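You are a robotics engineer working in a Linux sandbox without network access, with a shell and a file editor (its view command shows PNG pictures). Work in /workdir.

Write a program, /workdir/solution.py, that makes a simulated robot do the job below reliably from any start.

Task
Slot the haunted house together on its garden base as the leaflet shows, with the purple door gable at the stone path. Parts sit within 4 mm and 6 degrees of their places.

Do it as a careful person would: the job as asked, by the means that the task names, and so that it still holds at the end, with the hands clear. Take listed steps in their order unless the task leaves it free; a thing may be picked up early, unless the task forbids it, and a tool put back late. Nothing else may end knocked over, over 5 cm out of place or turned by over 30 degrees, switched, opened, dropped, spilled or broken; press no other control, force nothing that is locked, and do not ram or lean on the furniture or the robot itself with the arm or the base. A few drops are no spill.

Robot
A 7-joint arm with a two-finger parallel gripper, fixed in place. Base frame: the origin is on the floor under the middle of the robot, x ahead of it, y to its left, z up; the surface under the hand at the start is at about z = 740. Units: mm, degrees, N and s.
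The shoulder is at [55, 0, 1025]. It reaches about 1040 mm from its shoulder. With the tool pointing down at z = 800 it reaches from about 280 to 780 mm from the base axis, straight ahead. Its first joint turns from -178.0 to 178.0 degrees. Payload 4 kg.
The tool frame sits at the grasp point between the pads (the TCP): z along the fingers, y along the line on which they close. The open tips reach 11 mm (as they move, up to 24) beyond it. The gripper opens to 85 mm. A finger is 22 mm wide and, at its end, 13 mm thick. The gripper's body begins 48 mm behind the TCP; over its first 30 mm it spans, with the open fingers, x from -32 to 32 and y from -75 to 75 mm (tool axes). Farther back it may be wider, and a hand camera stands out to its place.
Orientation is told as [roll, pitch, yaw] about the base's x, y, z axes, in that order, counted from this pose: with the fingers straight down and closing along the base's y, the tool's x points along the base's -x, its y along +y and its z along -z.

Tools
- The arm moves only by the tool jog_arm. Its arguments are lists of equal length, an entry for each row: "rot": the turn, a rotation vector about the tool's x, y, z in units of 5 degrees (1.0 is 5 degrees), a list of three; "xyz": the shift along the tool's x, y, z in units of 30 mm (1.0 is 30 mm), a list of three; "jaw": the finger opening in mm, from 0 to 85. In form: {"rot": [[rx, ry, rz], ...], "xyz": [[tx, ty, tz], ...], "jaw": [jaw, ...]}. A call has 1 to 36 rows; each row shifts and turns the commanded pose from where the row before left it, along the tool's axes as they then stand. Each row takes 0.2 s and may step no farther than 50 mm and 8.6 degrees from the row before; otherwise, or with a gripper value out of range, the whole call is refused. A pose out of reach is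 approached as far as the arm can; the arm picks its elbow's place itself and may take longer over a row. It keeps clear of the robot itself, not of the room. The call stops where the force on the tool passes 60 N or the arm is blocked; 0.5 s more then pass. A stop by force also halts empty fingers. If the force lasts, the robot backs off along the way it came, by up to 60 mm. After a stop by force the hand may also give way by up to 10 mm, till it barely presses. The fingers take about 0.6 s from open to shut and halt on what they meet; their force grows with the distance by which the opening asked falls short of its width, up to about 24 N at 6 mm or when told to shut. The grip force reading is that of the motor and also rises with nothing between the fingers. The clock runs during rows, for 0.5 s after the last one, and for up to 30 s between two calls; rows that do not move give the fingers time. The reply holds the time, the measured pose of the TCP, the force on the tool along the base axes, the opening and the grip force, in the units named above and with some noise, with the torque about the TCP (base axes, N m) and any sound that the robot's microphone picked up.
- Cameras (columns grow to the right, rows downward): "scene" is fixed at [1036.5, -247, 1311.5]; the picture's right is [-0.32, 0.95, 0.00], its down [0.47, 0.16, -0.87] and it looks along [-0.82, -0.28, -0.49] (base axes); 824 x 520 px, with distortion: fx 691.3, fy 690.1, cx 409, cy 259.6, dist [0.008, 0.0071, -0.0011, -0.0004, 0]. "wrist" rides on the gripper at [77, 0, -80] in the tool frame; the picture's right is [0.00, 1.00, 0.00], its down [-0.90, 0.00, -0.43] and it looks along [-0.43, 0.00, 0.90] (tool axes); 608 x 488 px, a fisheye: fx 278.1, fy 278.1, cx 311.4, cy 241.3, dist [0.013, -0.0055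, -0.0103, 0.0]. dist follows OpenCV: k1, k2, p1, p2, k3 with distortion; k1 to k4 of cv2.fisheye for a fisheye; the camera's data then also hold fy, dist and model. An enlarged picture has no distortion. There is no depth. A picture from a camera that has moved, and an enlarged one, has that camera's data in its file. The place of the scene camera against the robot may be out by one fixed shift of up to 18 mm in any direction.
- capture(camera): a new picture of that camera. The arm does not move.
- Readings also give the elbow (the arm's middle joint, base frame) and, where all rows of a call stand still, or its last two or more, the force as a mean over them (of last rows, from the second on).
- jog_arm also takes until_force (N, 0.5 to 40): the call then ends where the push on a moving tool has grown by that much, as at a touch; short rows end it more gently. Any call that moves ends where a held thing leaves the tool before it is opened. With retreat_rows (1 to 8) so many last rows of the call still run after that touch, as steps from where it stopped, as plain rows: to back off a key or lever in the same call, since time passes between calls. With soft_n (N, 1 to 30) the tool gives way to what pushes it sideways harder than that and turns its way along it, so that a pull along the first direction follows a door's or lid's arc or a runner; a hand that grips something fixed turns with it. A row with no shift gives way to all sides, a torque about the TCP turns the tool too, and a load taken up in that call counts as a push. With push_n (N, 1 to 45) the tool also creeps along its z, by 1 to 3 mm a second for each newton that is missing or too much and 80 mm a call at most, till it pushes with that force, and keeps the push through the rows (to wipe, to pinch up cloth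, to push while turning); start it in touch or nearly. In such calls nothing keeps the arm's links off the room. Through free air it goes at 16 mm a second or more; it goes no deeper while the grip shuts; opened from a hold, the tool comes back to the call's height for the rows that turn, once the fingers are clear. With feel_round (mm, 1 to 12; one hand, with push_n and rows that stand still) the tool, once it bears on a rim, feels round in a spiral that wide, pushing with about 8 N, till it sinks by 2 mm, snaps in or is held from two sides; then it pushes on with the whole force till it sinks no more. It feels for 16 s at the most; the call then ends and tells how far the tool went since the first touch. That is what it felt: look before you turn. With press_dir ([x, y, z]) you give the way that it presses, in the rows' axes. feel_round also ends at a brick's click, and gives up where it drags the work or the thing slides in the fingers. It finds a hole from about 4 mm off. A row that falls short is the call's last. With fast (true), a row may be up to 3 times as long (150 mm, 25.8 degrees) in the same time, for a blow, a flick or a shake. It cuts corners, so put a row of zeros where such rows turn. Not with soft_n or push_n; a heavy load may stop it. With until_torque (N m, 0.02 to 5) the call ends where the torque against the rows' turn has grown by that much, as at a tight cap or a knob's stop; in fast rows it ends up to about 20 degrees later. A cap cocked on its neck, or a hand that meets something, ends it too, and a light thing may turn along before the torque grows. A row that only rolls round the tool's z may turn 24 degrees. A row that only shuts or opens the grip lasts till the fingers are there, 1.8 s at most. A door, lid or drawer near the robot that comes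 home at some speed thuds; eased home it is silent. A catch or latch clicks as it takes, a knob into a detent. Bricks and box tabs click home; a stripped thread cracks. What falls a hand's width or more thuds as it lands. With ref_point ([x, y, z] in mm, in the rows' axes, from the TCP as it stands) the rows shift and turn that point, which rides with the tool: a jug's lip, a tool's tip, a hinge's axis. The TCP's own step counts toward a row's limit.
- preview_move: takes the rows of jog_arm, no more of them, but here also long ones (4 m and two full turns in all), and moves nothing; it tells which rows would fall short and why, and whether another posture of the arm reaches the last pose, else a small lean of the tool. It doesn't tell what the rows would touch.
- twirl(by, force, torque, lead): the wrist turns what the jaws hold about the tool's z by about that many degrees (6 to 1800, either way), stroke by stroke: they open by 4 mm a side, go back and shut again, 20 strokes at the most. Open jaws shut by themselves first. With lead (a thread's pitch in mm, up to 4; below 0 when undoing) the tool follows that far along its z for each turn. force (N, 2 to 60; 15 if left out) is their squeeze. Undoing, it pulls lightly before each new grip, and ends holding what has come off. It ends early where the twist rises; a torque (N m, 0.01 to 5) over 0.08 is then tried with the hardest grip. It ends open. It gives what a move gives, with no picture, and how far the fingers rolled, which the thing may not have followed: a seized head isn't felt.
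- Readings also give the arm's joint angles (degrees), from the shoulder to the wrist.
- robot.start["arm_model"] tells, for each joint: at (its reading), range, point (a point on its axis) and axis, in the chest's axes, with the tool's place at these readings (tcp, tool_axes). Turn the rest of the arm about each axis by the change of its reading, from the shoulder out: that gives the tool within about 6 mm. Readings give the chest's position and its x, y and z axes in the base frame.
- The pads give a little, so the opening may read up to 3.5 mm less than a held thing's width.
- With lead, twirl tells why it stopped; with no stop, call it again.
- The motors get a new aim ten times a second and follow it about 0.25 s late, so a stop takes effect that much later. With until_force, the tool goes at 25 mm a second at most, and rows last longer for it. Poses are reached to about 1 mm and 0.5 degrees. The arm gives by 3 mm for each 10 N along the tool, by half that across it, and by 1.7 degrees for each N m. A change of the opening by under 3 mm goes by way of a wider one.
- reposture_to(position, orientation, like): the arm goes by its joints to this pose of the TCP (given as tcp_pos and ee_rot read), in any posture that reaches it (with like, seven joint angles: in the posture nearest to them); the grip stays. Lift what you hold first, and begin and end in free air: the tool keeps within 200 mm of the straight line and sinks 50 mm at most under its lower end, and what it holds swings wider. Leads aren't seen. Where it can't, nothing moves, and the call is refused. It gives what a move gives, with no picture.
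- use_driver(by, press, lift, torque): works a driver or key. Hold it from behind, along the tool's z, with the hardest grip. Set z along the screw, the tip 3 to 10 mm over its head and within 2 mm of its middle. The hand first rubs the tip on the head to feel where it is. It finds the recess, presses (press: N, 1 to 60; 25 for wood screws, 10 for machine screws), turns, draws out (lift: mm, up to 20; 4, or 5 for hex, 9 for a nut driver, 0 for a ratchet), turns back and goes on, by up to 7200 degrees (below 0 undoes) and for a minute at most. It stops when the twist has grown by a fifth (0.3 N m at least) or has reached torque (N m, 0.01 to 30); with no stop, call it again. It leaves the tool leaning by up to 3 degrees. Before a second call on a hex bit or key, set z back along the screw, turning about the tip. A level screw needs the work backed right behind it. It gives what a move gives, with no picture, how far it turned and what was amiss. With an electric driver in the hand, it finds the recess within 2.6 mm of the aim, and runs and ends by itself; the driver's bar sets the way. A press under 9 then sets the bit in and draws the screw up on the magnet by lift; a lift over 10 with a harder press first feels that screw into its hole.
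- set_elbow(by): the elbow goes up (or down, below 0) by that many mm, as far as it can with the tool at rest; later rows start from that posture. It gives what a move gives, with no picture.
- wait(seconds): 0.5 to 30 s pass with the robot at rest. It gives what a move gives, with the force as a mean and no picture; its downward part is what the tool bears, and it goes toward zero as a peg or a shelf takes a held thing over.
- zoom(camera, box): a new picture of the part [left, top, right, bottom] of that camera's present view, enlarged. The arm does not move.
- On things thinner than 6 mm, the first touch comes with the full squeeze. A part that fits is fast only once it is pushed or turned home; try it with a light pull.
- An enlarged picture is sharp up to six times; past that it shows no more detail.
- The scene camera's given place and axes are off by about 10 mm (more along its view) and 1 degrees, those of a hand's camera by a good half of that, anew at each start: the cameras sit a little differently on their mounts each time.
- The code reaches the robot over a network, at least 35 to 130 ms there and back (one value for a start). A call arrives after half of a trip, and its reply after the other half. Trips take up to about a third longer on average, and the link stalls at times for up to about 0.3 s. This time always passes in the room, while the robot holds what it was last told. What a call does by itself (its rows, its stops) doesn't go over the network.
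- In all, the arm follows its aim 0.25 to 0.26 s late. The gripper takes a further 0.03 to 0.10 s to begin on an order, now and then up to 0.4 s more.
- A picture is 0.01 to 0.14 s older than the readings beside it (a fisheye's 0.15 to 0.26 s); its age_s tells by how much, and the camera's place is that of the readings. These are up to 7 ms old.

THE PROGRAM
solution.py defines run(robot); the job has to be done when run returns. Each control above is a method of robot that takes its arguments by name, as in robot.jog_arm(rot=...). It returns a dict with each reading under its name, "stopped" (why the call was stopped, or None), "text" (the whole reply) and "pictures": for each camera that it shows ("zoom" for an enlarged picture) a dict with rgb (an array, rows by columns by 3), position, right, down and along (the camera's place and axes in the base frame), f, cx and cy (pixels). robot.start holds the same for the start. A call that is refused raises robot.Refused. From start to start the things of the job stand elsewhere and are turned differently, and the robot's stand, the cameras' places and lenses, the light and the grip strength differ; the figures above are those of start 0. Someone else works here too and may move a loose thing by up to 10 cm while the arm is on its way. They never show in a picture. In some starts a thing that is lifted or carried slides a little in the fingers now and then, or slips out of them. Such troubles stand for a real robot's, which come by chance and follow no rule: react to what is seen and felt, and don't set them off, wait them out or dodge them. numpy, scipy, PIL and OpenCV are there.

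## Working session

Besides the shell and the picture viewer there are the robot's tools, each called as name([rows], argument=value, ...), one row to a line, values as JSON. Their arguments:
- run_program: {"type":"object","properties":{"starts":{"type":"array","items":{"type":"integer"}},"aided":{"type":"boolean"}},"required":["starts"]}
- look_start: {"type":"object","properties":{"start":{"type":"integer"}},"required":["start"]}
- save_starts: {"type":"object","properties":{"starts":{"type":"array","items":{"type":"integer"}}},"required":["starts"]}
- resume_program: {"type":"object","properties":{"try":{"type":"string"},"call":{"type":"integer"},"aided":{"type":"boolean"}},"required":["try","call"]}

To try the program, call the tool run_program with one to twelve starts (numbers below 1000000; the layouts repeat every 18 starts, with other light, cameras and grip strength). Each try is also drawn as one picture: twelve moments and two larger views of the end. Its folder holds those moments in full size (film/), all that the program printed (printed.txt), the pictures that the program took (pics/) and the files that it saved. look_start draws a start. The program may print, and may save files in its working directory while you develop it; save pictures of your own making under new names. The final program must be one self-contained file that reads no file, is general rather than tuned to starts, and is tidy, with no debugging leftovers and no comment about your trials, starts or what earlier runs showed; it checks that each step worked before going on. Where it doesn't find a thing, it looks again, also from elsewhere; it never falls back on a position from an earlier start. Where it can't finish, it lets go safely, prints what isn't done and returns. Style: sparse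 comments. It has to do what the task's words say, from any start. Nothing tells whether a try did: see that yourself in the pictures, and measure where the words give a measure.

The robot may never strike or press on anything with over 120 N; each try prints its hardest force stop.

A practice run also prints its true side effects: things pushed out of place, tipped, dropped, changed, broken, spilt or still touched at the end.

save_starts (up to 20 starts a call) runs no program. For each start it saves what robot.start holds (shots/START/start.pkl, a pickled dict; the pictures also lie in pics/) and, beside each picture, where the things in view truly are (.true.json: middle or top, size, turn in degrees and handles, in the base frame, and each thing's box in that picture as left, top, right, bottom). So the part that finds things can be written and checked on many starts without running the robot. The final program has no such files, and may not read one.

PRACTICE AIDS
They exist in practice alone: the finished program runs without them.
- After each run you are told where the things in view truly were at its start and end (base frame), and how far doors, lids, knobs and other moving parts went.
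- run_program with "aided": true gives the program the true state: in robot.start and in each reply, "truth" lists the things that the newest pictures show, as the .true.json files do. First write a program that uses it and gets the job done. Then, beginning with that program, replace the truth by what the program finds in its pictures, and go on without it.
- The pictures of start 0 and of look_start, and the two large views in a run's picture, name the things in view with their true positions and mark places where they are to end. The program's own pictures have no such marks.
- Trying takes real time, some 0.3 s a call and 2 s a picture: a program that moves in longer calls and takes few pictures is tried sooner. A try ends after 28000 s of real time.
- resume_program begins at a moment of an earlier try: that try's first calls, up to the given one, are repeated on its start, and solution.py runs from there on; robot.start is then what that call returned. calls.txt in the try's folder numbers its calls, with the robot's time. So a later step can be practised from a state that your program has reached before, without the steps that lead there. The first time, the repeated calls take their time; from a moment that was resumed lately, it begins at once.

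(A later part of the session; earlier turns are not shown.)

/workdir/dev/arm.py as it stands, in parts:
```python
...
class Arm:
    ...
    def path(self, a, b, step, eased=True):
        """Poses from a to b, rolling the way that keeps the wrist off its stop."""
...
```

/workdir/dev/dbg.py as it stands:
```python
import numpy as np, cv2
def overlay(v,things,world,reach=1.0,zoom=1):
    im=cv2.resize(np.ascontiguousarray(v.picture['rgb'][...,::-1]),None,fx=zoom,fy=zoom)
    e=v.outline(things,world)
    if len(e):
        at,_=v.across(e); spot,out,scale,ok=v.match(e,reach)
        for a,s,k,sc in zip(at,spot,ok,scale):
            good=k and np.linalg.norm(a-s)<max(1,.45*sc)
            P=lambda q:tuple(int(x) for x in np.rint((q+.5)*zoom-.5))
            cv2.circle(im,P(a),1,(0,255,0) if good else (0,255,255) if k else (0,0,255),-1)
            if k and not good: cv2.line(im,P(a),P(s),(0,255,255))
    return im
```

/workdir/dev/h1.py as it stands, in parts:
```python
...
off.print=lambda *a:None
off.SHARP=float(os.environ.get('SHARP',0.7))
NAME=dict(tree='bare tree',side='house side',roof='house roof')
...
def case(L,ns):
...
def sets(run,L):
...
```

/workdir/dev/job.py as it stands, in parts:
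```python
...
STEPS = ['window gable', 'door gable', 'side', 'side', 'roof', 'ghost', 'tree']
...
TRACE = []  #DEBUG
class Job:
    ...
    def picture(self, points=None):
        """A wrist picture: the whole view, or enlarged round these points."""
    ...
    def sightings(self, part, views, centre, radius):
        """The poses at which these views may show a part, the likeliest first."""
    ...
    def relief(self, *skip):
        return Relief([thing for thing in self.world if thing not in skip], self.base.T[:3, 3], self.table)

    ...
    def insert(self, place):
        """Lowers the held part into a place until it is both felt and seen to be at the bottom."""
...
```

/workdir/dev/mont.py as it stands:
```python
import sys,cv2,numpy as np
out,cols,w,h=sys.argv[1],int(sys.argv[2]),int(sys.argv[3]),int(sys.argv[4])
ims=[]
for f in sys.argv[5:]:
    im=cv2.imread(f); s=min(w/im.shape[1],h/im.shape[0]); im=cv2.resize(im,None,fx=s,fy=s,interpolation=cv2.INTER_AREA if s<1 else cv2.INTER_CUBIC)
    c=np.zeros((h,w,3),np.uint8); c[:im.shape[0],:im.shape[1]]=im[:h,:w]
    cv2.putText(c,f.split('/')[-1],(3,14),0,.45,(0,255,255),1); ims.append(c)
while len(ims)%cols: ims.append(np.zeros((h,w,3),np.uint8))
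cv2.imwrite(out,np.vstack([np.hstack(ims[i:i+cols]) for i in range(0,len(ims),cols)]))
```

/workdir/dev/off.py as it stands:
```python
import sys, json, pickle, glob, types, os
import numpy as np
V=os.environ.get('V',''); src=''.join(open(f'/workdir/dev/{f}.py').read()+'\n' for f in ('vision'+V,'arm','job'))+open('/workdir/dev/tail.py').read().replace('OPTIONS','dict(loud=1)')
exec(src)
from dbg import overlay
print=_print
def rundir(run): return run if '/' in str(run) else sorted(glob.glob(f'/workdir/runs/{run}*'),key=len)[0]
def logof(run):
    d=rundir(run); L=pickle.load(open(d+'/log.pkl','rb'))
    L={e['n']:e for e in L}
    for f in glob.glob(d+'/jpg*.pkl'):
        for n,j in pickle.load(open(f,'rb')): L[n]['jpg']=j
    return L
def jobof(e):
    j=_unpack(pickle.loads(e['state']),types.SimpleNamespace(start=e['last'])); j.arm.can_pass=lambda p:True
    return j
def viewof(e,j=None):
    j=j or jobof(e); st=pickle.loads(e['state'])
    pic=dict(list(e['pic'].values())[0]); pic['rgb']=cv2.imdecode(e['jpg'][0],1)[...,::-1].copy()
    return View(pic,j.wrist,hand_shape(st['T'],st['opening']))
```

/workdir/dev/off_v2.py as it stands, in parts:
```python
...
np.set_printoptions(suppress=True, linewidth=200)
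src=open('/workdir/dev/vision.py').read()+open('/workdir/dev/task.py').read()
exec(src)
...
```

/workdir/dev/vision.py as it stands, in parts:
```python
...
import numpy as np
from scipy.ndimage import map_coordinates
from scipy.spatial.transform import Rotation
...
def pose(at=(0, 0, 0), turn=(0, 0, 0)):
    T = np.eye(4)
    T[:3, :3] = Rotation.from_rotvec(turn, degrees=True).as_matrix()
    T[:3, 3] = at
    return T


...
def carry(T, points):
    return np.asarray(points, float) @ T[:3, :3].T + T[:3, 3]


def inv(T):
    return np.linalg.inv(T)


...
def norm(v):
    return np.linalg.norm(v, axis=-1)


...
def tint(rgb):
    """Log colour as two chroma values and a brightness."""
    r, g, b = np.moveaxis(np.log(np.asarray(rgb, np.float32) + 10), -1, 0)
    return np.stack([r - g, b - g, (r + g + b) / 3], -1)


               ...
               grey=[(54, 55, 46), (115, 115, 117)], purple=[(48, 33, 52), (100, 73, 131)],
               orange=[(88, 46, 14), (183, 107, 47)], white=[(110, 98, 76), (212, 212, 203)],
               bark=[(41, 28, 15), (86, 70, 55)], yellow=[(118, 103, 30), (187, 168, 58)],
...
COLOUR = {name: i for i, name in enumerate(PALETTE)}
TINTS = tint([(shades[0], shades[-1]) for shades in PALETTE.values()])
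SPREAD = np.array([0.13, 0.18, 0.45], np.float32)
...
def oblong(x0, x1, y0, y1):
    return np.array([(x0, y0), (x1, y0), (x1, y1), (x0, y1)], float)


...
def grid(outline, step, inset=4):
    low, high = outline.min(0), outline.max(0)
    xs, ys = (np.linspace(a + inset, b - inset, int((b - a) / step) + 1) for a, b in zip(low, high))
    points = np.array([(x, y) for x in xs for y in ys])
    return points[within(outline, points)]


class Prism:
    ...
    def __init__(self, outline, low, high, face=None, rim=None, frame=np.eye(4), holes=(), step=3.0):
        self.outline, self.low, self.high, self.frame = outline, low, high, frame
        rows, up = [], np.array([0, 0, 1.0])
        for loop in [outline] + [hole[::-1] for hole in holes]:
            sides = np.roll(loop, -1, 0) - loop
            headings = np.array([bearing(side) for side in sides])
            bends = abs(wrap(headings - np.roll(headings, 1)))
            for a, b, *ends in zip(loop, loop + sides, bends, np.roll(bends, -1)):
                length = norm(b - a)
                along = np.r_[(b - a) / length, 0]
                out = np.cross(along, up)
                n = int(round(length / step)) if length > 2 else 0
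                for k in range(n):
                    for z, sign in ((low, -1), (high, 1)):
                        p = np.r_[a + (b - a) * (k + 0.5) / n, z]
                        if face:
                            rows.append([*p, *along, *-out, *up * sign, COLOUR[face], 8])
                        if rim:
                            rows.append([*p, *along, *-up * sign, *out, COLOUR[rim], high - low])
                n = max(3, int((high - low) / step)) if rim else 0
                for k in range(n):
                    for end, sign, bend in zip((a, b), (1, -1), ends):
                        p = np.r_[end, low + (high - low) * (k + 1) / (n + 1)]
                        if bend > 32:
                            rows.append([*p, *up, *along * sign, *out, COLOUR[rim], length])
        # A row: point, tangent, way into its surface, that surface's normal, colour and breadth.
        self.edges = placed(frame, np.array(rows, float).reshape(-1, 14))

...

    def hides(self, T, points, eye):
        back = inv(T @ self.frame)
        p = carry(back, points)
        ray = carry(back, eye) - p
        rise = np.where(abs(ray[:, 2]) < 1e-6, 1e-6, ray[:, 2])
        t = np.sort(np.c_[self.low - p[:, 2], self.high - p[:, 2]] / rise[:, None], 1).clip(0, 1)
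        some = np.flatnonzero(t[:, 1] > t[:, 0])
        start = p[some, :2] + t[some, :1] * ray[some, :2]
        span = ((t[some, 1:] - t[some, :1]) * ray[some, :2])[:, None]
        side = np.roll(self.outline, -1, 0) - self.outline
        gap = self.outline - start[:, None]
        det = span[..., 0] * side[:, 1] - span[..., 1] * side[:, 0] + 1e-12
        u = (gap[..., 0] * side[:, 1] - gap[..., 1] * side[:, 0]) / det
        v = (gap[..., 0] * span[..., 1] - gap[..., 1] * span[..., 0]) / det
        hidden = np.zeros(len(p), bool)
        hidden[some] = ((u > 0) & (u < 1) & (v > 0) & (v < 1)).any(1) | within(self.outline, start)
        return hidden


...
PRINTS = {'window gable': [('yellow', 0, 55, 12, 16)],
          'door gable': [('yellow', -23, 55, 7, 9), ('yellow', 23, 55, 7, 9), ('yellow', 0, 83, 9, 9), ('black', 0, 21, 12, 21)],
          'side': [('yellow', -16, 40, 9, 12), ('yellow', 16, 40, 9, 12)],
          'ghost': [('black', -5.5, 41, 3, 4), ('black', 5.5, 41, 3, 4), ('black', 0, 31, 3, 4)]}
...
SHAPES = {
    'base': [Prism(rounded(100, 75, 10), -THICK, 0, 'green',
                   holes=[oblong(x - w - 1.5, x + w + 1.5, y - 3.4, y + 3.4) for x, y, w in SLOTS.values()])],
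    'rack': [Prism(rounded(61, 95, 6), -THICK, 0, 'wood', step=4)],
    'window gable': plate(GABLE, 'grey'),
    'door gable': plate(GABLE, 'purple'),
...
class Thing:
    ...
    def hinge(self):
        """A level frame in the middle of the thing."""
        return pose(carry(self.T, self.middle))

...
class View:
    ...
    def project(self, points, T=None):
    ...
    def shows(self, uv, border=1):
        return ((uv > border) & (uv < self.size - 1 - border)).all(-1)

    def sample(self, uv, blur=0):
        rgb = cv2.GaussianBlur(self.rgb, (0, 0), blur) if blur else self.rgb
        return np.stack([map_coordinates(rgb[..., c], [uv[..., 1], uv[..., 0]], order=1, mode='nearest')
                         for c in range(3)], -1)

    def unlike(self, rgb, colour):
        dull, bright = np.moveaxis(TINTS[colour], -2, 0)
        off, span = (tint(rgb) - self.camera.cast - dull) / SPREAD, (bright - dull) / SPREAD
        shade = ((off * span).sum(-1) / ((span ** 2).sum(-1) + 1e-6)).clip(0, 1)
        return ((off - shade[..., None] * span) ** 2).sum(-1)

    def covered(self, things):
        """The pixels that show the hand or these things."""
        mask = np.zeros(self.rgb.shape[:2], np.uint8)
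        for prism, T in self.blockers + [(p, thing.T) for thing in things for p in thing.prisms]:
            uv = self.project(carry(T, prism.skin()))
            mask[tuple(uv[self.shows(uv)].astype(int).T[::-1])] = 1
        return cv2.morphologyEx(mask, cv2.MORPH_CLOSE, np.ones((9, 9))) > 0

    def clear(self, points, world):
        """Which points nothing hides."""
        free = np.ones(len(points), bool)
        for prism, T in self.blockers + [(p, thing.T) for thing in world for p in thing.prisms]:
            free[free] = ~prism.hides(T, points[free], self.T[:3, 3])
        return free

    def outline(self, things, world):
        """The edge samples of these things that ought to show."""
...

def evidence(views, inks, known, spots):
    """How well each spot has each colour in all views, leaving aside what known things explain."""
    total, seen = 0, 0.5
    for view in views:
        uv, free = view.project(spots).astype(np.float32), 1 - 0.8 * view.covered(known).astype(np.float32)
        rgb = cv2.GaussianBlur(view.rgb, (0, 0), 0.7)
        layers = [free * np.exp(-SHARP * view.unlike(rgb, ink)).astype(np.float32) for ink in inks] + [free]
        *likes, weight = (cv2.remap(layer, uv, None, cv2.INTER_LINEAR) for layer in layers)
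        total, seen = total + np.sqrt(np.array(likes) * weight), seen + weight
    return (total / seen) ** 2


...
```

```bash
cd /workdir; python3 - <<'E'
s=open('dev/vision.py').read()
s=s.replace("""        self.outline, self.low, self.high, self.frame = outline, low, high, frame
""","""        self.outline, self.low, self.high, self.face, self.rim, self.frame = outline, low, high, face, rim, frame
""")
s=s.replace("""    def hides(self, T, points, eye):""","""    def tiles(self, size):
        \"\"\"Rows of point, normal times area, and colour that cover the coloured surfaces.\"\"\"
        rows, depth, loop = [], self.high - self.low, np.vstack([self.outline, self.outline[:1]])
        if self.face:
            points = grid(self.outline, size, min(size / 3, 5))
            area = cv2.contourArea(self.outline.astype(np.float32)) / len(points)
            rows += [(*p, z, 0, 0, sign * area, COLOUR[self.face]) for p in points
                     for z, sign in ((self.low, -1), (self.high, 1))]
        if self.rim:
            way = np.r_[0, np.cumsum(norm(np.diff(loop, axis=0)))]
            stops, n = np.linspace(0, way[-1], 2 * max(int(way[-1] / size), 8) + 1), int(depth / size) + 1
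            ring = np.c_[np.interp(stops, way, loop[:, 0]), np.interp(stops, way, loop[:, 1])]
            rows += [(*p, self.low + depth * (k + 0.5) / n, dy, -dx, 0, COLOUR[self.rim])
                     for p, (dx, dy) in zip(ring[1::2], np.diff(ring[::2], axis=0) * depth / n) for k in range(n)]
        rows = np.array(rows)
        return np.c_[carry(self.frame, rows[:, :3]), rows[:, 3:6] @ self.frame[:3, :3].T, rows[:, 6]]

    def hides(self, T, points, eye):""")
i=s.index('def evidence(')
s=s[:i]+'''def tiles_of(kind):
    size = np.sqrt(cv2.contourArea(SHAPES[kind][0].outline.astype(np.float32)) / 30) if kind != 'roof' else 24
    rows = np.vstack([prism.tiles(size) for prism in SHAPES[kind]])
    for ink, a, b, w, h in PRINTS.get(kind, []):
        rows = rows[(abs(rows[:, 0] - a) > w + 1) | (abs(rows[:, 2] - b) > h + 1)]
        rows = np.vstack([rows] + [(a + u * w, 2 * side, b + v * h, 0, side * 2 * w * h, 0, COLOUR[ink])
                                   for u, v in ((-0.4, -0.4), (0.4, 0.4)) for side in (-1, 1)])
    return rows


class Evidence:
    """A view made straight, holding for some colours the log odds that a pixel shows them rather than anything else."""

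    def __init__(self, view, inks, known):
        self.f, self.eye, self.back = view.picture['f'], view.T[:3, 3].astype(np.float32), inv(view.T).astype(np.float32)
        rays = np.dstack([*np.meshgrid(*[(np.arange(800) - 400) / self.f] * 2), np.ones((800, 800))])
        uv = view.project(carry(view.T, rays)).astype(np.float32)
        free = (1 - 0.8 * view.covered(known)) * (view.rgb.max(-1) > 12)
        shades = tint(view.rgb) / SPREAD
        bins = tuple(np.moveaxis(((shades - shades.min((0, 1))) * 3).astype(int), -1, 0))
        counts = np.zeros([b.max() + 1 for b in bins])
        np.add.at(counts, bins, free)
        common = gaussian_filter(counts / counts.sum() * 27, 1, mode='constant')[bins] + FLOOR
        odds = [free * np.log(MISS + GAIN * np.exp(-SHARP * view.unlike(view.rgb, ink)) / common).clip(None, TOP) for ink in inks]
        layers = [cv2.remap(layer.astype(np.float32), uv, None, cv2.INTER_LINEAR) for layer in odds]
        self.layers = {blur: np.array([cv2.GaussianBlur(layer, (0, 0), blur) for layer in layers]) for blur in (2.5, 0.8)}

    def at(self, points, inks, blur):
        x, y, z = np.moveaxis(points @ self.back[:3, :3].T + self.back[:3, 3], -1, 0)
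        scale = self.f / np.maximum(z, 1)
        return self.layers[blur][inks, (y * scale + 400.5).astype(int).clip(0, 799), (x * scale + 400.5).astype(int).clip(0, 799)]


def hunt(views, kind, known, relief, centre, radius):
    """Scores and poses, turned any way, at which a thing explains the pictures and rests on something."""
    rows, random = tiles_of(kind).astype(np.float32), np.random.default_rng(0)
    inks, which = np.unique(rows[:, 6].astype(int), return_inverse=True)
    sights = [Evidence(view, inks, known) for view in views]
    middle, area = rows[:, :3].mean(0), norm(rows[:, 3:6]).sum() / 2 * len(views)
    crest, trough = cv2.dilate(relief.map, np.ones((7, 7))), cv2.erode(relief.map, np.ones((7, 7)))

    def score(turns, places, blur):
        turns, places = turns.astype(np.float32), places.astype(np.float32)
        points, total = rows[:, :3] @ turns.swapaxes(1, 2) + places[:, None], 0
        for sight in sights:
            ray = ((sight.eye - places)[:, None] @ turns)[:, 0] - middle
            total += ((ray / norm(ray)[:, None] @ rows[:, 3:6].T).clip(0) * sight.at(points, which, blur)).sum(1)
        cells = relief.cells(points)
        afloat = (points[..., 2] - crest[cells]).min(1) - (14 if kind == 'roof' else 3)
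        sunk = (trough[cells] - points[..., 2]).max(1) - 3
        away = norm((places + turns @ middle - centre)[:, :2]) / radius
        return total / area - 0.03 * (afloat.clip(0) + sunk.clip(0)) - 0.2 * away ** 4

    spots = centre + random.normal(0, radius / 2, (400000, 3))
    spots[:, 2] = relief.map[relief.cells(spots)] + random.exponential(25, len(spots))
    odds = np.array([sum(sight.at(spots, ink, 0.8) for sight in sights) for ink in range(len(inks))]).clip(0.01) ** 3
    odds *= np.sqrt(np.bincount(which, norm(rows[:, 3:6])))[:, None]
    ink, spot = np.divmod(random.choice(odds.size, 40000, p=odds.ravel() / odds.sum()), len(spots))
    anchors = ((which == ink[:, None]) + random.random((len(ink), len(rows)))).argmax(1)
    angles = random.uniform(-180, 180, (len(ink), 3))
    angles[::2, 1], angles[::4, 0] = random.choice([0, 90], len(ink) // 2), 0
    turns = Rotation.from_euler('yxz', angles, degrees=True).as_matrix()
    places = spots[spot] - (turns @ rows[anchors, :3, None])[..., 0]
    for count, blur, sizes in ((1000, 2.5, np.geomspace(9, 3, 70)), (300, 0.8, np.geomspace(5, 0.7, 220))):
        scores = score(turns, places, blur)
        keep = scores.argsort()[-count:]
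        turns, places, scores = turns[keep], places[keep], scores[keep]
        for size in sizes:
            tried = Rotation.from_rotvec(random.normal(0, 1.8 * size, (count, 3)), degrees=True).as_matrix() @ turns
            there = places + (turns - tried) @ middle + random.normal(0, 0.6 * size, places.shape)
            new = score(tried, there, blur)
            better = new > scores
            turns[better], places[better], scores[better] = tried[better], there[better], new[better]
    found, marks = [], []
    for k in scores.argsort()[::-1]:
        T = pose(places[k], Rotation.from_matrix(turns[k]).as_rotvec(degrees=True))
        mark = carry(T, [middle, middle + (0, 0, 30)])
        if len(found) < 8 and all(norm(mark - other).max() > 12 for other in marks):
            found.append((scores[k], T))
            marks.append(mark)
    return found
SHARP, GAIN, MISS, FLOOR, TOP = 0.7, 0.05, 0.2, 0.002, 2.5  #DEBUG
'''
s=s.replace("from scipy.ndimage import map_coordinates","from scipy.ndimage import gaussian_filter, map_coordinates")
open('dev/vision.py','w').write(s)
s=open('dev/h1.py').read()
s=s.replace("off.SHARP=float(os.environ.get('SHARP',0.7))","for k in 'SHARP GAIN MISS FLOOR TOP'.split():\n    if k in os.environ: setattr(off,k,float(os.environ[k]))")
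open('dev/h1.py','w').write(s)
E
python3 -c "
import sys; sys.path.insert(0,'dev')
from off import *
for k in STEPS: r=tiles_of(k); print(k,len(r),norm(r[:,3:6]).sum(),np.bincount(r[:,6].astype(int)))"
(ALL=1 K=ghost python3 dev/h1.py 019_start109 019_start111 019_start113 019_start114 019_start119 019_start121 > /tmp/a1.txt 2>&1 & ALL=1 K=tree python3 dev/h1.py 019_start109 019_start111 019_start113 019_start114 019_start115 019_start119 019_start121 > /tmp/a2.txt 2>&1; wait); cat /tmp/a1.txt /tmp/a2.txt | cut -c1-230
```

```text
window gable 90 21313.239628250645 [ 0  0  0  0 30  0  0  0 56  0  0  0  0  4]
door gable 90 19634.15460325961 [ 0  0  0  0 30  0  0  0  0 44  0  0  0 12  4]
side 101 15492.238935870197 [ 0  0  0  0 31  0  0  0  0  0 62  0  0  8]
side 101 15492.238935870197 [ 0  0  0  0 31  0  0  0  0  0 62  0  0  8]
roof 93 37854.240987454315 [ 0  0  0  0  0 75  2 16]
ghost 93 4491.023028966052 [ 0  0  0  0 25  0  0  0  0  0  0 56  0  0 12]
tree 112 5333.775296488107 [ 0  0  0  0 52  0  0  0  0  0  0  0 60]
019_start109 174 ghost away 2 tilt 0 z 778.0 t 22.4 OK [ 1. 20.] 0.40+0.12 20 | 0.34+0.09 21 | 0.40+0.09 24 | 0.21+0.08 69 | 0.25+0.08 71 | 0.33+0.08 86 | 0.40+0.08 32 | 0.36+0.08 37
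019_start111 443 ghost away 50 tilt 90 z 742.0 t 28.0 BAD [200. 201.] 0.30+-0.03 280 | 0.18+-0.04 268 | 0.35+-0.04 200 | 0.28+-0.04 198 | 0.35+-0.04 201 | 0.28+-0.04 201 | 0.17+-0.04 248 | 0.27+-0.04 198
019_start113 306 ghost away 70 tilt 124 z 765.0 t 22.1 OK [ 1. 40.] 0.66+0.00 1 | 0.53+-0.00 40 | 0.40+-0.02 14 | 0.47+-0.02 47 | 0.26+-0.04 169 | 0.23+-0.04 160 | 0.22+-0.04 118 | 0.29+-0.04 147
019_start114 290 ghost away 38 tilt 112 z 754.0 t 20.4 BAD [] 0.13+-0.06 229 | 0.22+-0.06 238 | 0.14+-0.06 164 | 0.20+-0.06 250 | 0.12+-0.07 180 | 0.09+-0.07 187 | 0.10+-0.07 178 | 0.09+-0.07 196
019_start114 319 ghost away 3 tilt 111 z 754.0 t 23.8 BAD [] 0.13+-0.06 205 | 0.14+-0.06 182 | 0.15+-0.06 184 | 0.10+-0.07 169 | 0.15+-0.07 198 | 0.13+-0.07 149 | 0.11+-0.07 196 | 0.16+-0.07 171
019_start119 233 ghost away 41 tilt 107 z 752.0 t 20.2 BAD [211. 223.] 0.25+0.00 216 | 0.32+-0.00 246 | 0.26+-0.01 229 | 0.21+-0.01 205 | 0.28+-0.01 220 | 0.38+-0.01 223 | 0.32+-0.01 226 | 0.39+-0.02 211
019_start121 248 ghost away 29 tilt 80 z 761.0 t 24.1 OK [ 3. 11.] 0.49+0.12 3 | 0.41+0.10 10 | 0.41+0.07 28 | 0.46+0.06 11 | 0.39+0.06 9 | 0.36+0.04 21 | 0.46+0.02 14 | 0.41+0.02 30
3 7
019_start109 242 tree away 61 tilt 90 z 758.0 t 23.5 OK [1.] 0.75+0.70 1 | 0.03+0.70 296 | 0.11+0.70 113
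019_start111 492 tree away 53 tilt 75 z 757.0 t 19.8 OK [2.] 0.72+0.67 2 | 0.27+0.32 21 | 0.27+0.29 23 | 0.25+0.27 15 | 0.10+0.67 118 | 0.18+0.67 178
019_start113 388 tree away 50 tilt 73 z 759.0 t 21.7 OK [ 4. 14.] 0.78+0.64 4 | 0.31+0.45 14 | 0.32+0.39 12 | 0.06+0.64 123 | 0.16+0.64 131
019_start114 405 tree away 54 tilt 90 z 758.0 t 19.0 OK [2.] 0.71+0.69 2 | 0.23+0.37 8 | 0.12+0.69 179 | 0.14+0.69 118
019_start115 361 tree away 40 tilt 52 z 787.0 t 22.7 OK [ 4. 11.] 0.67+0.67 4 | 0.33+0.63 52 | 0.59+0.62 11 | 0.55+0.61 11 | 0.38+0.61 45 | 0.33+0.60 16 | 0.39+0.60 40 | 0.27+0.58 39
019_start119 328 tree away 63 tilt 79 z 777.0 t 19.8 BAD [] 0.26+0.45 14 | 0.21+0.44 17 | 0.19+0.39 22 | 0.04+0.45 217 | 0.11+0.45 113
019_start121 287 tree away 66 tilt 91 z 766.0 t 24.0 OK [1. 7.] 0.62+0.30 1 | 0.36+0.14 16 | 0.36+0.14 7 | 0.16+0.11 11 | 0.38+0.08 19 | 0.34+0.05 13 | 0.37+0.04 43 | 0.34+0.02 73
6 7
```

```bash
cd /workdir; cat > dev/llr.py <<'E'
import sys; sys.path.insert(0,'/workdir/dev')
from h1 import *
ims=[]; a=sys.argv[1:]
for run,n in zip(a[::2],a[1::2]):
    L=logof(run); ns=[s for s in sets(run,L) if s[-1]>=int(n)][0]; j,views,p,tr=case(L,ns)
    rows=tiles_of(p.kind); inks=np.unique(rows[:,6].astype(int)); face=int(rows[0,6])
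    for v in views[1:3]:
        c=np.array(tr['centre'])+j.arm.offset; uv=v.project(c)
        print(run,v.sample(uv[None]).round(),((tint(v.sample(uv[None]))-j.wrist.cast)/SPREAD).round(1),((tint(v.sample(uv[None]+(35,10)))-j.wrist.cast)/SPREAD).round(1),(TINTS[face]/SPREAD).round(1).tolist())
        e=Evidence(v,[face,COLOUR['rim'],COLOUR['black']],[q for q in j.world if isinstance(q,Part)])
        im=(np.moveaxis(e.layers[0.8],0,-1)*50+90).clip(0,255).astype(np.uint8)[...,::-1]
        q=carry(e.back,c); u,w=(q[:2]/q[2]*e.f+400).astype(int).clip(150,650)
        f=f'/tmp/c{len(ims)}.png'; cv2.imwrite(f,im[w-150:w+150,u-150:u+150]); ims.append(f)
os.system(f'python3 /workdir/dev/mont.py /workdir/dev/m.png 4 360 360 '+' '.join(ims))
E
python3 dev/llr.py 019_start111 449 019_start114 296 019_start119 239 019_start113 312 019_start121 254 019_start119 334
```

```text
019_start111 [[221. 213. 198.]] [[-0.2 -0.4 12. ]] [[ 0.2 -1.2 11.6]] [[0.800000011920929, -1.2999999523162842, 10.300000190734863], [0.0, -0.20000000298023224, 12.0]]
019_start111 [[195. 191. 179.]] [[-0.3 -0.3 11.7]] [[ 0.1 -1.1 11.4]] [[0.800000011920929, -1.2999999523162842, 10.300000190734863], [0.0, -0.20000000298023224, 12.0]]
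019_start114 [[205. 188. 167.]] [[-0.2 -0.4 11.8]] [[ 0.3 -1.2 11.4]] [[0.800000011920929, -1.2999999523162842, 10.300000190734863], [0.0, -0.20000000298023224, 12.0]]
019_start114 [[199. 181. 160.]] [[-0.1 -0.5 11.8]] [[ 0.2 -1.  11.5]] [[0.800000011920929, -1.2999999523162842, 10.300000190734863], [0.0, -0.20000000298023224, 12.0]]
019_start119 [[244. 229. 210.]] [[-0.3 -0.3 11.9]] [[ 0.3 -1.1 11.4]] [[0.800000011920929, -1.2999999523162842, 10.300000190734863], [0.0, -0.20000000298023224, 12.0]]
019_start119 [[239. 224. 205.]] [[-0.2 -0.3 11.8]] [[ 0.  -1.  11.6]] [[0.800000011920929, -1.2999999523162842, 10.300000190734863], [0.0, -0.20000000298023224, 12.0]]
019_start113 [[159. 139. 111.]] [[ 0.5 -1.1 11.2]] [[ 4.6 -2.1  9. ]] [[0.800000011920929, -1.2999999523162842, 10.300000190734863], [0.0, -0.20000000298023224, 12.0]]
019_start113 [[95. 78. 62.]] [[ 0.9 -1.1 10.1]] [[ 1.2 -2.7 10.6]] [[0.800000011920929, -1.2999999523162842, 10.300000190734863], [0.0, -0.20000000298023224, 12.0]]
019_start121 [[140. 127. 107.]] [[ 0.6 -0.9 10.8]] [[ 0.1 -0.9 11.6]] [[0.800000011920929, -1.2999999523162842, 10.300000190734863], [0.0, -0.20000000298023224, 12.0]]
019_start121 [[139. 130. 105.]] [[ 0.4 -1.1 10.7]] [[ 0.1 -0.9 11.5]] [[0.800000011920929, -1.2999999523162842, 10.300000190734863], [0.0, -0.20000000298023224, 12.0]]
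019_start119 [[54. 32. 18.]] [[ 2.5 -2.1  8.1]] [[ 0.3 -1.2 11. ]] [[2.299999952316284, -2.299999952316284, 8.0], [1.399999976158142, -1.2000000476837158, 9.699999809265137]]
019_start119 [[106.  81.  64.]] [[ 1.2 -1.   9.8]] [[ 1.4 -1.7 10.7]] [[2.299999952316284, -2.299999952316284, 8.0], [1.399999976158142, -1.2000000476837158, 9.699999809265137]]
```

View /workdir/dev/m.png

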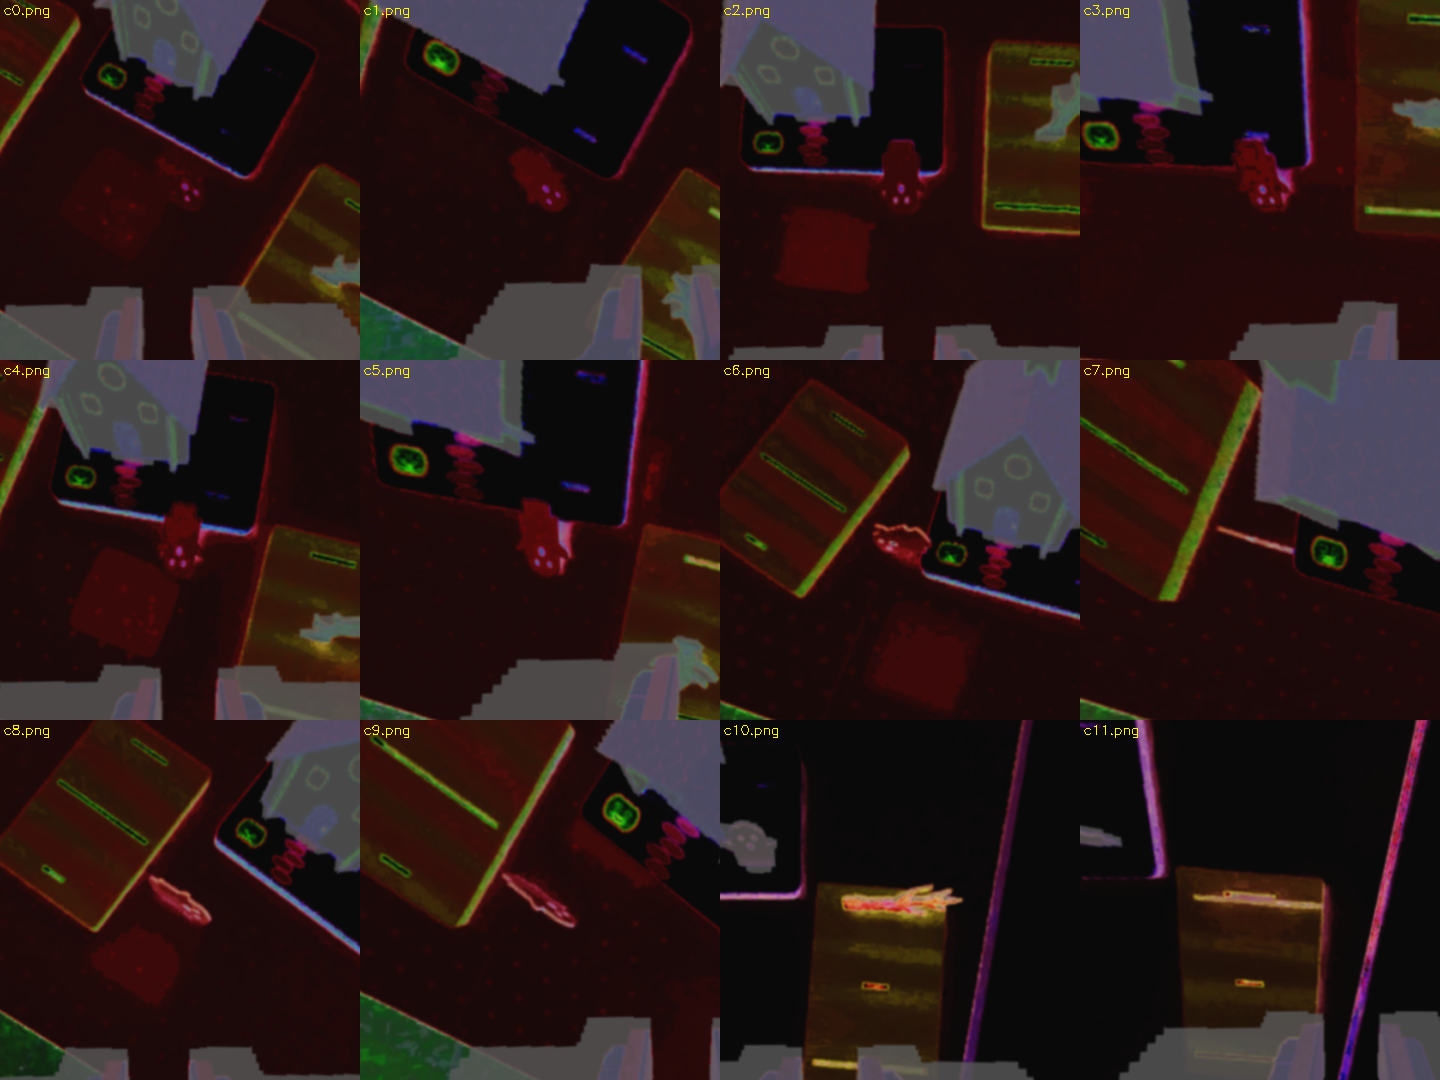

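```bash
cd /workdir; python3 - <<'E'
s=open('dev/vision.py').read()
s=s.replace("white=[(110, 98, 76), (212, 212, 203)]","white=[(110, 98, 76), (203, 207, 194)]")
s=s.replace("""        odds = [free * np.log(MISS + GAIN * np.exp(-SHARP * view.unlike(view.rgb, ink)) / common).clip(None, TOP) for ink in inks]
""","""        sharp = (view.rgb.mean(-1) / 60).clip(SHARP, 3)
        odds = [free * np.log(MISS + GAIN * sharp * np.exp(-sharp * view.unlike(view.rgb, ink)) / common).clip(None, TOP) for ink in inks]
""")
s=s.replace("0.7, 0.05, 0.2, 0.002, 2.5  #DEBUG","0.7, 0.15, 0.2, 0.002, 2.5  #DEBUG")
s=s.replace("""    def __init__(self, view, inks, known):
""","""    def __init__(self, view, inks, known, area):
""")
s=s.replace("""        np.add.at(counts, bins, free)
""","""        inside, uv_area = np.zeros(free.shape, np.uint8), view.project(area)
        cv2.fillConvexPoly(inside, cv2.convexHull(uv_area[view.shows(uv_area)].astype(np.int32)), 1)
        np.add.at(counts, bins, free * (inside + 0.05))
""")
s=s.replace("""    sights = [Evidence(view, inks, known) for view in views]
""","""    sights = [Evidence(view, inks, known, centre + np.c_[grid(oblong(-radius, radius, -radius, radius), 10), np.zeros((int(2*radius/10)+1)**2)]) for view in views]
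""")
open('dev/vision.py','w').write(s)
E
(ALL=1 K=ghost python3 dev/h1.py 019_start109 019_start111 019_start113 > /tmp/a1.txt 2>&1 & ALL=1 K=ghost python3 dev/h1.py 019_start114 019_start119 019_start121 > /tmp/a2.txt 2>&1; wait); cat /tmp/a1.txt /tmp/a2.txt | cut -c1-230
```

```text
019_start109 174 ghost away 2 tilt 0 z 778.0 t 22.0 OK [ 1. 75.] 0.26+0.50 76 | 0.32+0.49 75 | 0.24+0.47 53 | 0.21+0.44 70 | 0.19+0.43 76 | 0.31+0.41 42 | 0.21+0.50 199 | 0.81+0.50 1
019_start111 443 ghost away 50 tilt 90 z 742.0 t 19.8 OK [2. 2.] 0.85+0.52 2 | 0.38+0.39 2 | 0.28+0.39 14 | 0.14+0.52 115 | 0.19+0.52 295
019_start113 306 ghost away 70 tilt 124 z 765.0 t 24.7 BAD [39.] 0.27+0.28 44 | 0.20+0.27 38 | 0.20+0.26 24 | 0.18+0.25 43 | 0.32+0.24 39 | 0.23+0.24 15 | 0.19+0.23 35 | 0.25+0.22 44
2 3
019_start114 290 ghost away 38 tilt 112 z 754.0 t 19.7 OK [ 2. 26.] 0.86+0.78 2 | 0.32+0.65 26 | 0.14+0.78 87 | 0.24+0.78 319
019_start114 319 ghost away 3 tilt 111 z 754.0 t 17.4 OK [ 2. 23.] 0.88+0.72 2 | 0.43+0.62 23 | 0.05+0.72 95 | 0.05+0.72 95 | 0.00+0.72 322 | 0.00+0.72 322
019_start119 233 ghost away 41 tilt 107 z 752.0 t 24.7 OK [ 1. 20.] 0.86+0.76 1 | 0.31+0.67 16 | 0.40+0.66 20 | 0.21+0.63 23 | 0.31+0.63 26 | 0.21+0.61 21 | 0.10+0.76 105 | 0.20+0.76 298
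019_start121 248 ghost away 29 tilt 80 z 761.0 t 18.7 BAD [] 0.25+0.62 25 | 0.20+0.60 9 | 0.22+0.60 19 | 0.21+0.60 21 | 0.16+0.59 22 | 0.17+0.58 21 | 0.17+0.58 30 | 0.22+0.57 19
3 4
```

```bash
cd /workdir; python3 - <<'E'
s=open('dev/vision.py').read()
s=s.replace("* 27, 1, mode='constant')","* 27, (0.9, 0.9, SMEAR), mode='constant')")
s=s.replace("SHARP, GAIN, MISS, FLOOR, TOP = 0.7, 0.15, 0.2, 0.002, 2.5","SHARP, GAIN, MISS, FLOOR, TOP, SMEAR, RIMW = 0.7, 0.1, 0.2, 0.002, 2.5, 2.5, 2")
s=s.replace("""    for ink, a, b, w, h in PRINTS.get(kind, []):
        rows = rows[(abs""","""    rows[rows[:, 6] == COLOUR['rim'], 3:6] *= RIMW
    for ink, a, b, w, h in PRINTS.get(kind, []):
        rows = rows[(abs""")
open('dev/vision.py','w').write(s)
s=open('dev/h1.py').read()
s=s.replace("FLOOR TOP'","FLOOR TOP SMEAR RIMW'")
open('dev/h1.py','w').write(s)
E
export OMP_NUM_THREADS=1 OPENBLAS_NUM_THREADS=1; (ALL=1 K=ghost python3 dev/h1.py 019_start109 019_start111 019_start113 > /tmp/a1.txt 2>&1 & ALL=1 K=ghost python3 dev/h1.py 019_start114 019_start119 019_start121 > /tmp/a2.txt 2>&1; wait); cat /tmp/a1.txt /tmp/a2.txt | cut -c1-230
```

```text
019_start109 174 ghost away 2 tilt 0 z 778.0 t 22.5 OK [1. 1.] 0.23+0.12 76 | 0.21+0.11 69 | 0.48+0.11 91 | 0.80+0.09 1 | 0.17+0.08 74 | 0.22+0.08 61 | 0.18+0.08 66 | 0.21+0.07 49
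019_start111 443 ghost away 50 tilt 90 z 742.0 t 16.1 OK [2.] 0.85+0.50 2 | 0.14+0.50 115 | 0.19+0.50 295
019_start113 306 ghost away 70 tilt 124 z 765.0 t 26.0 OK [1.] 0.17+-0.03 247 | 0.22+-0.03 251 | 0.21+-0.04 177 | 0.12+-0.04 253 | 0.25+-0.04 249 | 0.66+-0.04 1 | 0.19+-0.05 195 | 0.23+-0.05 250
3 3
019_start114 290 ghost away 38 tilt 112 z 754.0 t 14.4 OK [2.] 0.86+0.72 2 | 0.27+0.55 20 | 0.14+0.72 87 | 0.24+0.72 319
019_start114 319 ghost away 3 tilt 111 z 754.0 t 16.1 OK [ 2. 23.] 0.88+0.67 2 | 0.49+0.52 23 | 0.05+0.67 95 | 0.05+0.67 95 | 0.00+0.67 322 | 0.00+0.67 322
019_start119 233 ghost away 41 tilt 107 z 752.0 t 15.1 OK [ 1. 19.] 0.86+0.72 1 | 0.45+0.55 19 | 0.29+0.51 26 | 0.10+0.72 105 | 0.20+0.72 298
019_start121 248 ghost away 29 tilt 80 z 761.0 t 19.8 BAD [] 0.18+0.05 17 | 0.25+0.04 25 | 0.17+0.04 19 | 0.16+0.03 19 | 0.18+0.03 11 | 0.22+0.03 31 | 0.22+0.02 23 | 0.18+0.02 30
3 4
```

```bash
cd /workdir; python3 - <<'E'
s=open('dev/vision.py').read()
a=s.index('class Evidence:'); b=s.index('def hunt(')
s=s[:a]+'''class Evidence:
    """A view made straight, holding for some colours the log odds that a pixel shows them rather than its surroundings."""

    def __init__(self, view, inks, known, centre, radius):
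        self.eye, self.back = view.T[:3, 3].astype(np.float32), inv(view.T).astype(np.float32)
        distance = norm(centre - self.eye)
        self.f = float(min(view.picture['f'], 1.8 * distance))
        rays = np.dstack([*np.meshgrid(*[(np.arange(700) - 350) / self.f] * 2), np.ones((700, 700))])
        uv = view.project(carry(view.T, rays)).astype(np.float32)
        rgb = cv2.GaussianBlur(view.rgb, (0, 0), 0.3 * view.picture['f'] / self.f)
        rgb, covered = (cv2.remap(layer, uv, None, cv2.INTER_LINEAR) for layer in (rgb, view.covered(known).astype(np.float32)))
        free = (1 - 0.8 * covered) * (rgb.max(-1) > 12)
        rays = rays @ view.T[:3, :3].T
        ground = self.eye + rays * (centre[2] - self.eye[2]) / np.minimum(rays[..., 2:], -1e-3)
        shades = tint(rgb) / SPREAD
        bins = tuple(np.moveaxis(((shades - shades.min((0, 1))) * 3).astype(int), -1, 0))
        counts = np.zeros([b.max() + 1 for b in bins])
        np.add.at(counts, bins, free * (0.05 + (norm(ground - centre) < max(radius, 120))))
        common = gaussian_filter(counts / counts.sum() * 27, (0.9, 0.9, SMEAR), mode='constant')[bins] + FLOOR
        sharp = (rgb.mean(-1) / 60).clip(SHARP, 3)
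        odds = [free * np.log(MISS + GAIN * sharp * np.exp(-sharp * view.unlike(rgb, ink)) / common).clip(None, TOP) for ink in inks]
        self.layers = [np.array([cv2.GaussianBlur(layer.astype(np.float32), (0, 0), blur * self.f / distance) for layer in odds])
                       for blur in (2.0, 0.6)]

    def at(self, points, inks, level):
        x, y, z = np.moveaxis(points @ self.back[:3, :3].T + self.back[:3, 3], -1, 0)
        scale = self.f / np.maximum(z, 1)
        u, v = ((w * scale + 350.5).clip(0, 699).astype(np.int32) for w in (x, y))
        return self.layers[level].take((inks * 700 + v) * 700 + u)


'''+s[b:]
s=s.replace("centre + np.c_[grid(oblong(-radius, radius, -radius, radius), 10), np.zeros((int(2*radius/10)+1)**2)])","centre, radius)")
s=s.replace("def score(turns, places, blur):","def score(turns, places, level):").replace("sight.at(points, which, blur)","sight.at(points, which, level)").replace("sight.at(spots, ink, 0.8)","sight.at(spots, ink, 1)")
s=s.replace("for count, blur, sizes in ((1000, 2.5, np.geomspace(9, 3, 70)), (300, 0.8, np.geomspace(5, 0.7, 220))):","for count, level, sizes in ((1000, 0, np.geomspace(9, 3, 70)), (300, 1, np.geomspace(5, 0.7, 220))):")
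s=s.replace("score(turns, places, blur)","score(turns, places, level)").replace("score(tried, there, blur)","score(tried, there, level)")
s=s.replace("    inks, which = np.unique(rows[:, 6].astype(int), return_inverse=True)\n","    inks, which = np.unique(rows[:, 6].astype(int), return_inverse=True)\n    which = which.astype(np.int32)\n")
open('dev/vision.py','w').write(s)
E
cat > dev/h2.py <<'E'
"""h2.py run n: second hunt in the inspect close-ups ending at n"""
import sys; sys.path.insert(0,'/workdir/dev')
from h1 import *
a=sys.argv[1:]; ims=[]
for run,n in zip(a[::2],a[1::2]):
    L=logof(run); n=int(n); ns=[k for k in range(n,n-9,-1) if L[k]['pic']][:4][::-1]
    j=jobof(L[ns[-1]]); p=j.lost; views=[viewof(L[k],j) for k in ns]; j.world.remove(p)
    tr=[t for n in ns for t in L[n]['truth'] if t['name']==NAME.get(p.kind,p.kind)][0]
    c=np.r_[p.hinge[:2,3],j.table-2]; t=time.time(); TRACE.clear(); Ts=j.sightings(p,views,c,50)
    def err(T): p.local=T; return norm(p.hinge[:3,3]-j.arm.offset-tr['centre'])+0.5*abs(np.degrees(np.arccos(p.T[2,2]))-tr['tilt'])
    print(run,n,p.kind,round(norm(c[:2]-tr['centre'][:2])),f't {time.time()-t:.1f}',' | '.join(f'{a:.2f}+{b:.2f} {err(T):.0f}' for a,b,T in TRACE[:8]))
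    p.local=Ts[0] if Ts else TRACE[0][2]
    for v in views: f=f'/tmp/h{len(ims)}.png'; cv2.imwrite(f,overlay(v,[p],j.world+[p],1.5)); ims.append(f)
os.system(f'python3 /workdir/dev/mont.py /workdir/dev/m.png 4 360 360 '+' '.join(ims))
E
export OMP_NUM_THREADS=1 OPENBLAS_NUM_THREADS=1; python3 dev/h2.py 019_start113 320 019_start113 328 019_start119 350 019_start119 366
```

```text
019_start113 320 ghost 10 t 17.6 0.69+-0.00 2 | 0.31+-0.07 32 | 0.20+-0.09 31 | 0.25+-0.10 66 | 0.32+-0.10 39 | 0.28+-0.11 58 | 0.22+-0.13 68 | 0.18+-0.14 28
019_start113 328 ghost 4 t 11.8 0.77+-0.02 1 | 0.35+-0.08 38 | 0.25+-0.10 23 | 0.24+-0.12 70 | 0.27+-0.12 49 | 0.28+-0.12 51 | 0.24+-0.12 15 | 0.23+-0.12 27
019_start119 350 tree 2 t 10.1 0.11+0.04 16 | 0.11+0.02 11 | 0.11+-0.02 19 | 0.10+-0.02 23 | 0.11+-0.03 30 | 0.10+-0.04 27 | 0.12+-0.04 13 | 0.10+-0.05 25
019_start119 366 tree 2 t 10.6 0.11+0.03 18 | 0.68+0.03 1 | 0.08+-0.03 18 | 0.12+-0.03 29 | 0.14+-0.04 17 | 0.11+-0.06 12 | 0.00+0.03 216 | 0.12+0.03 104
```

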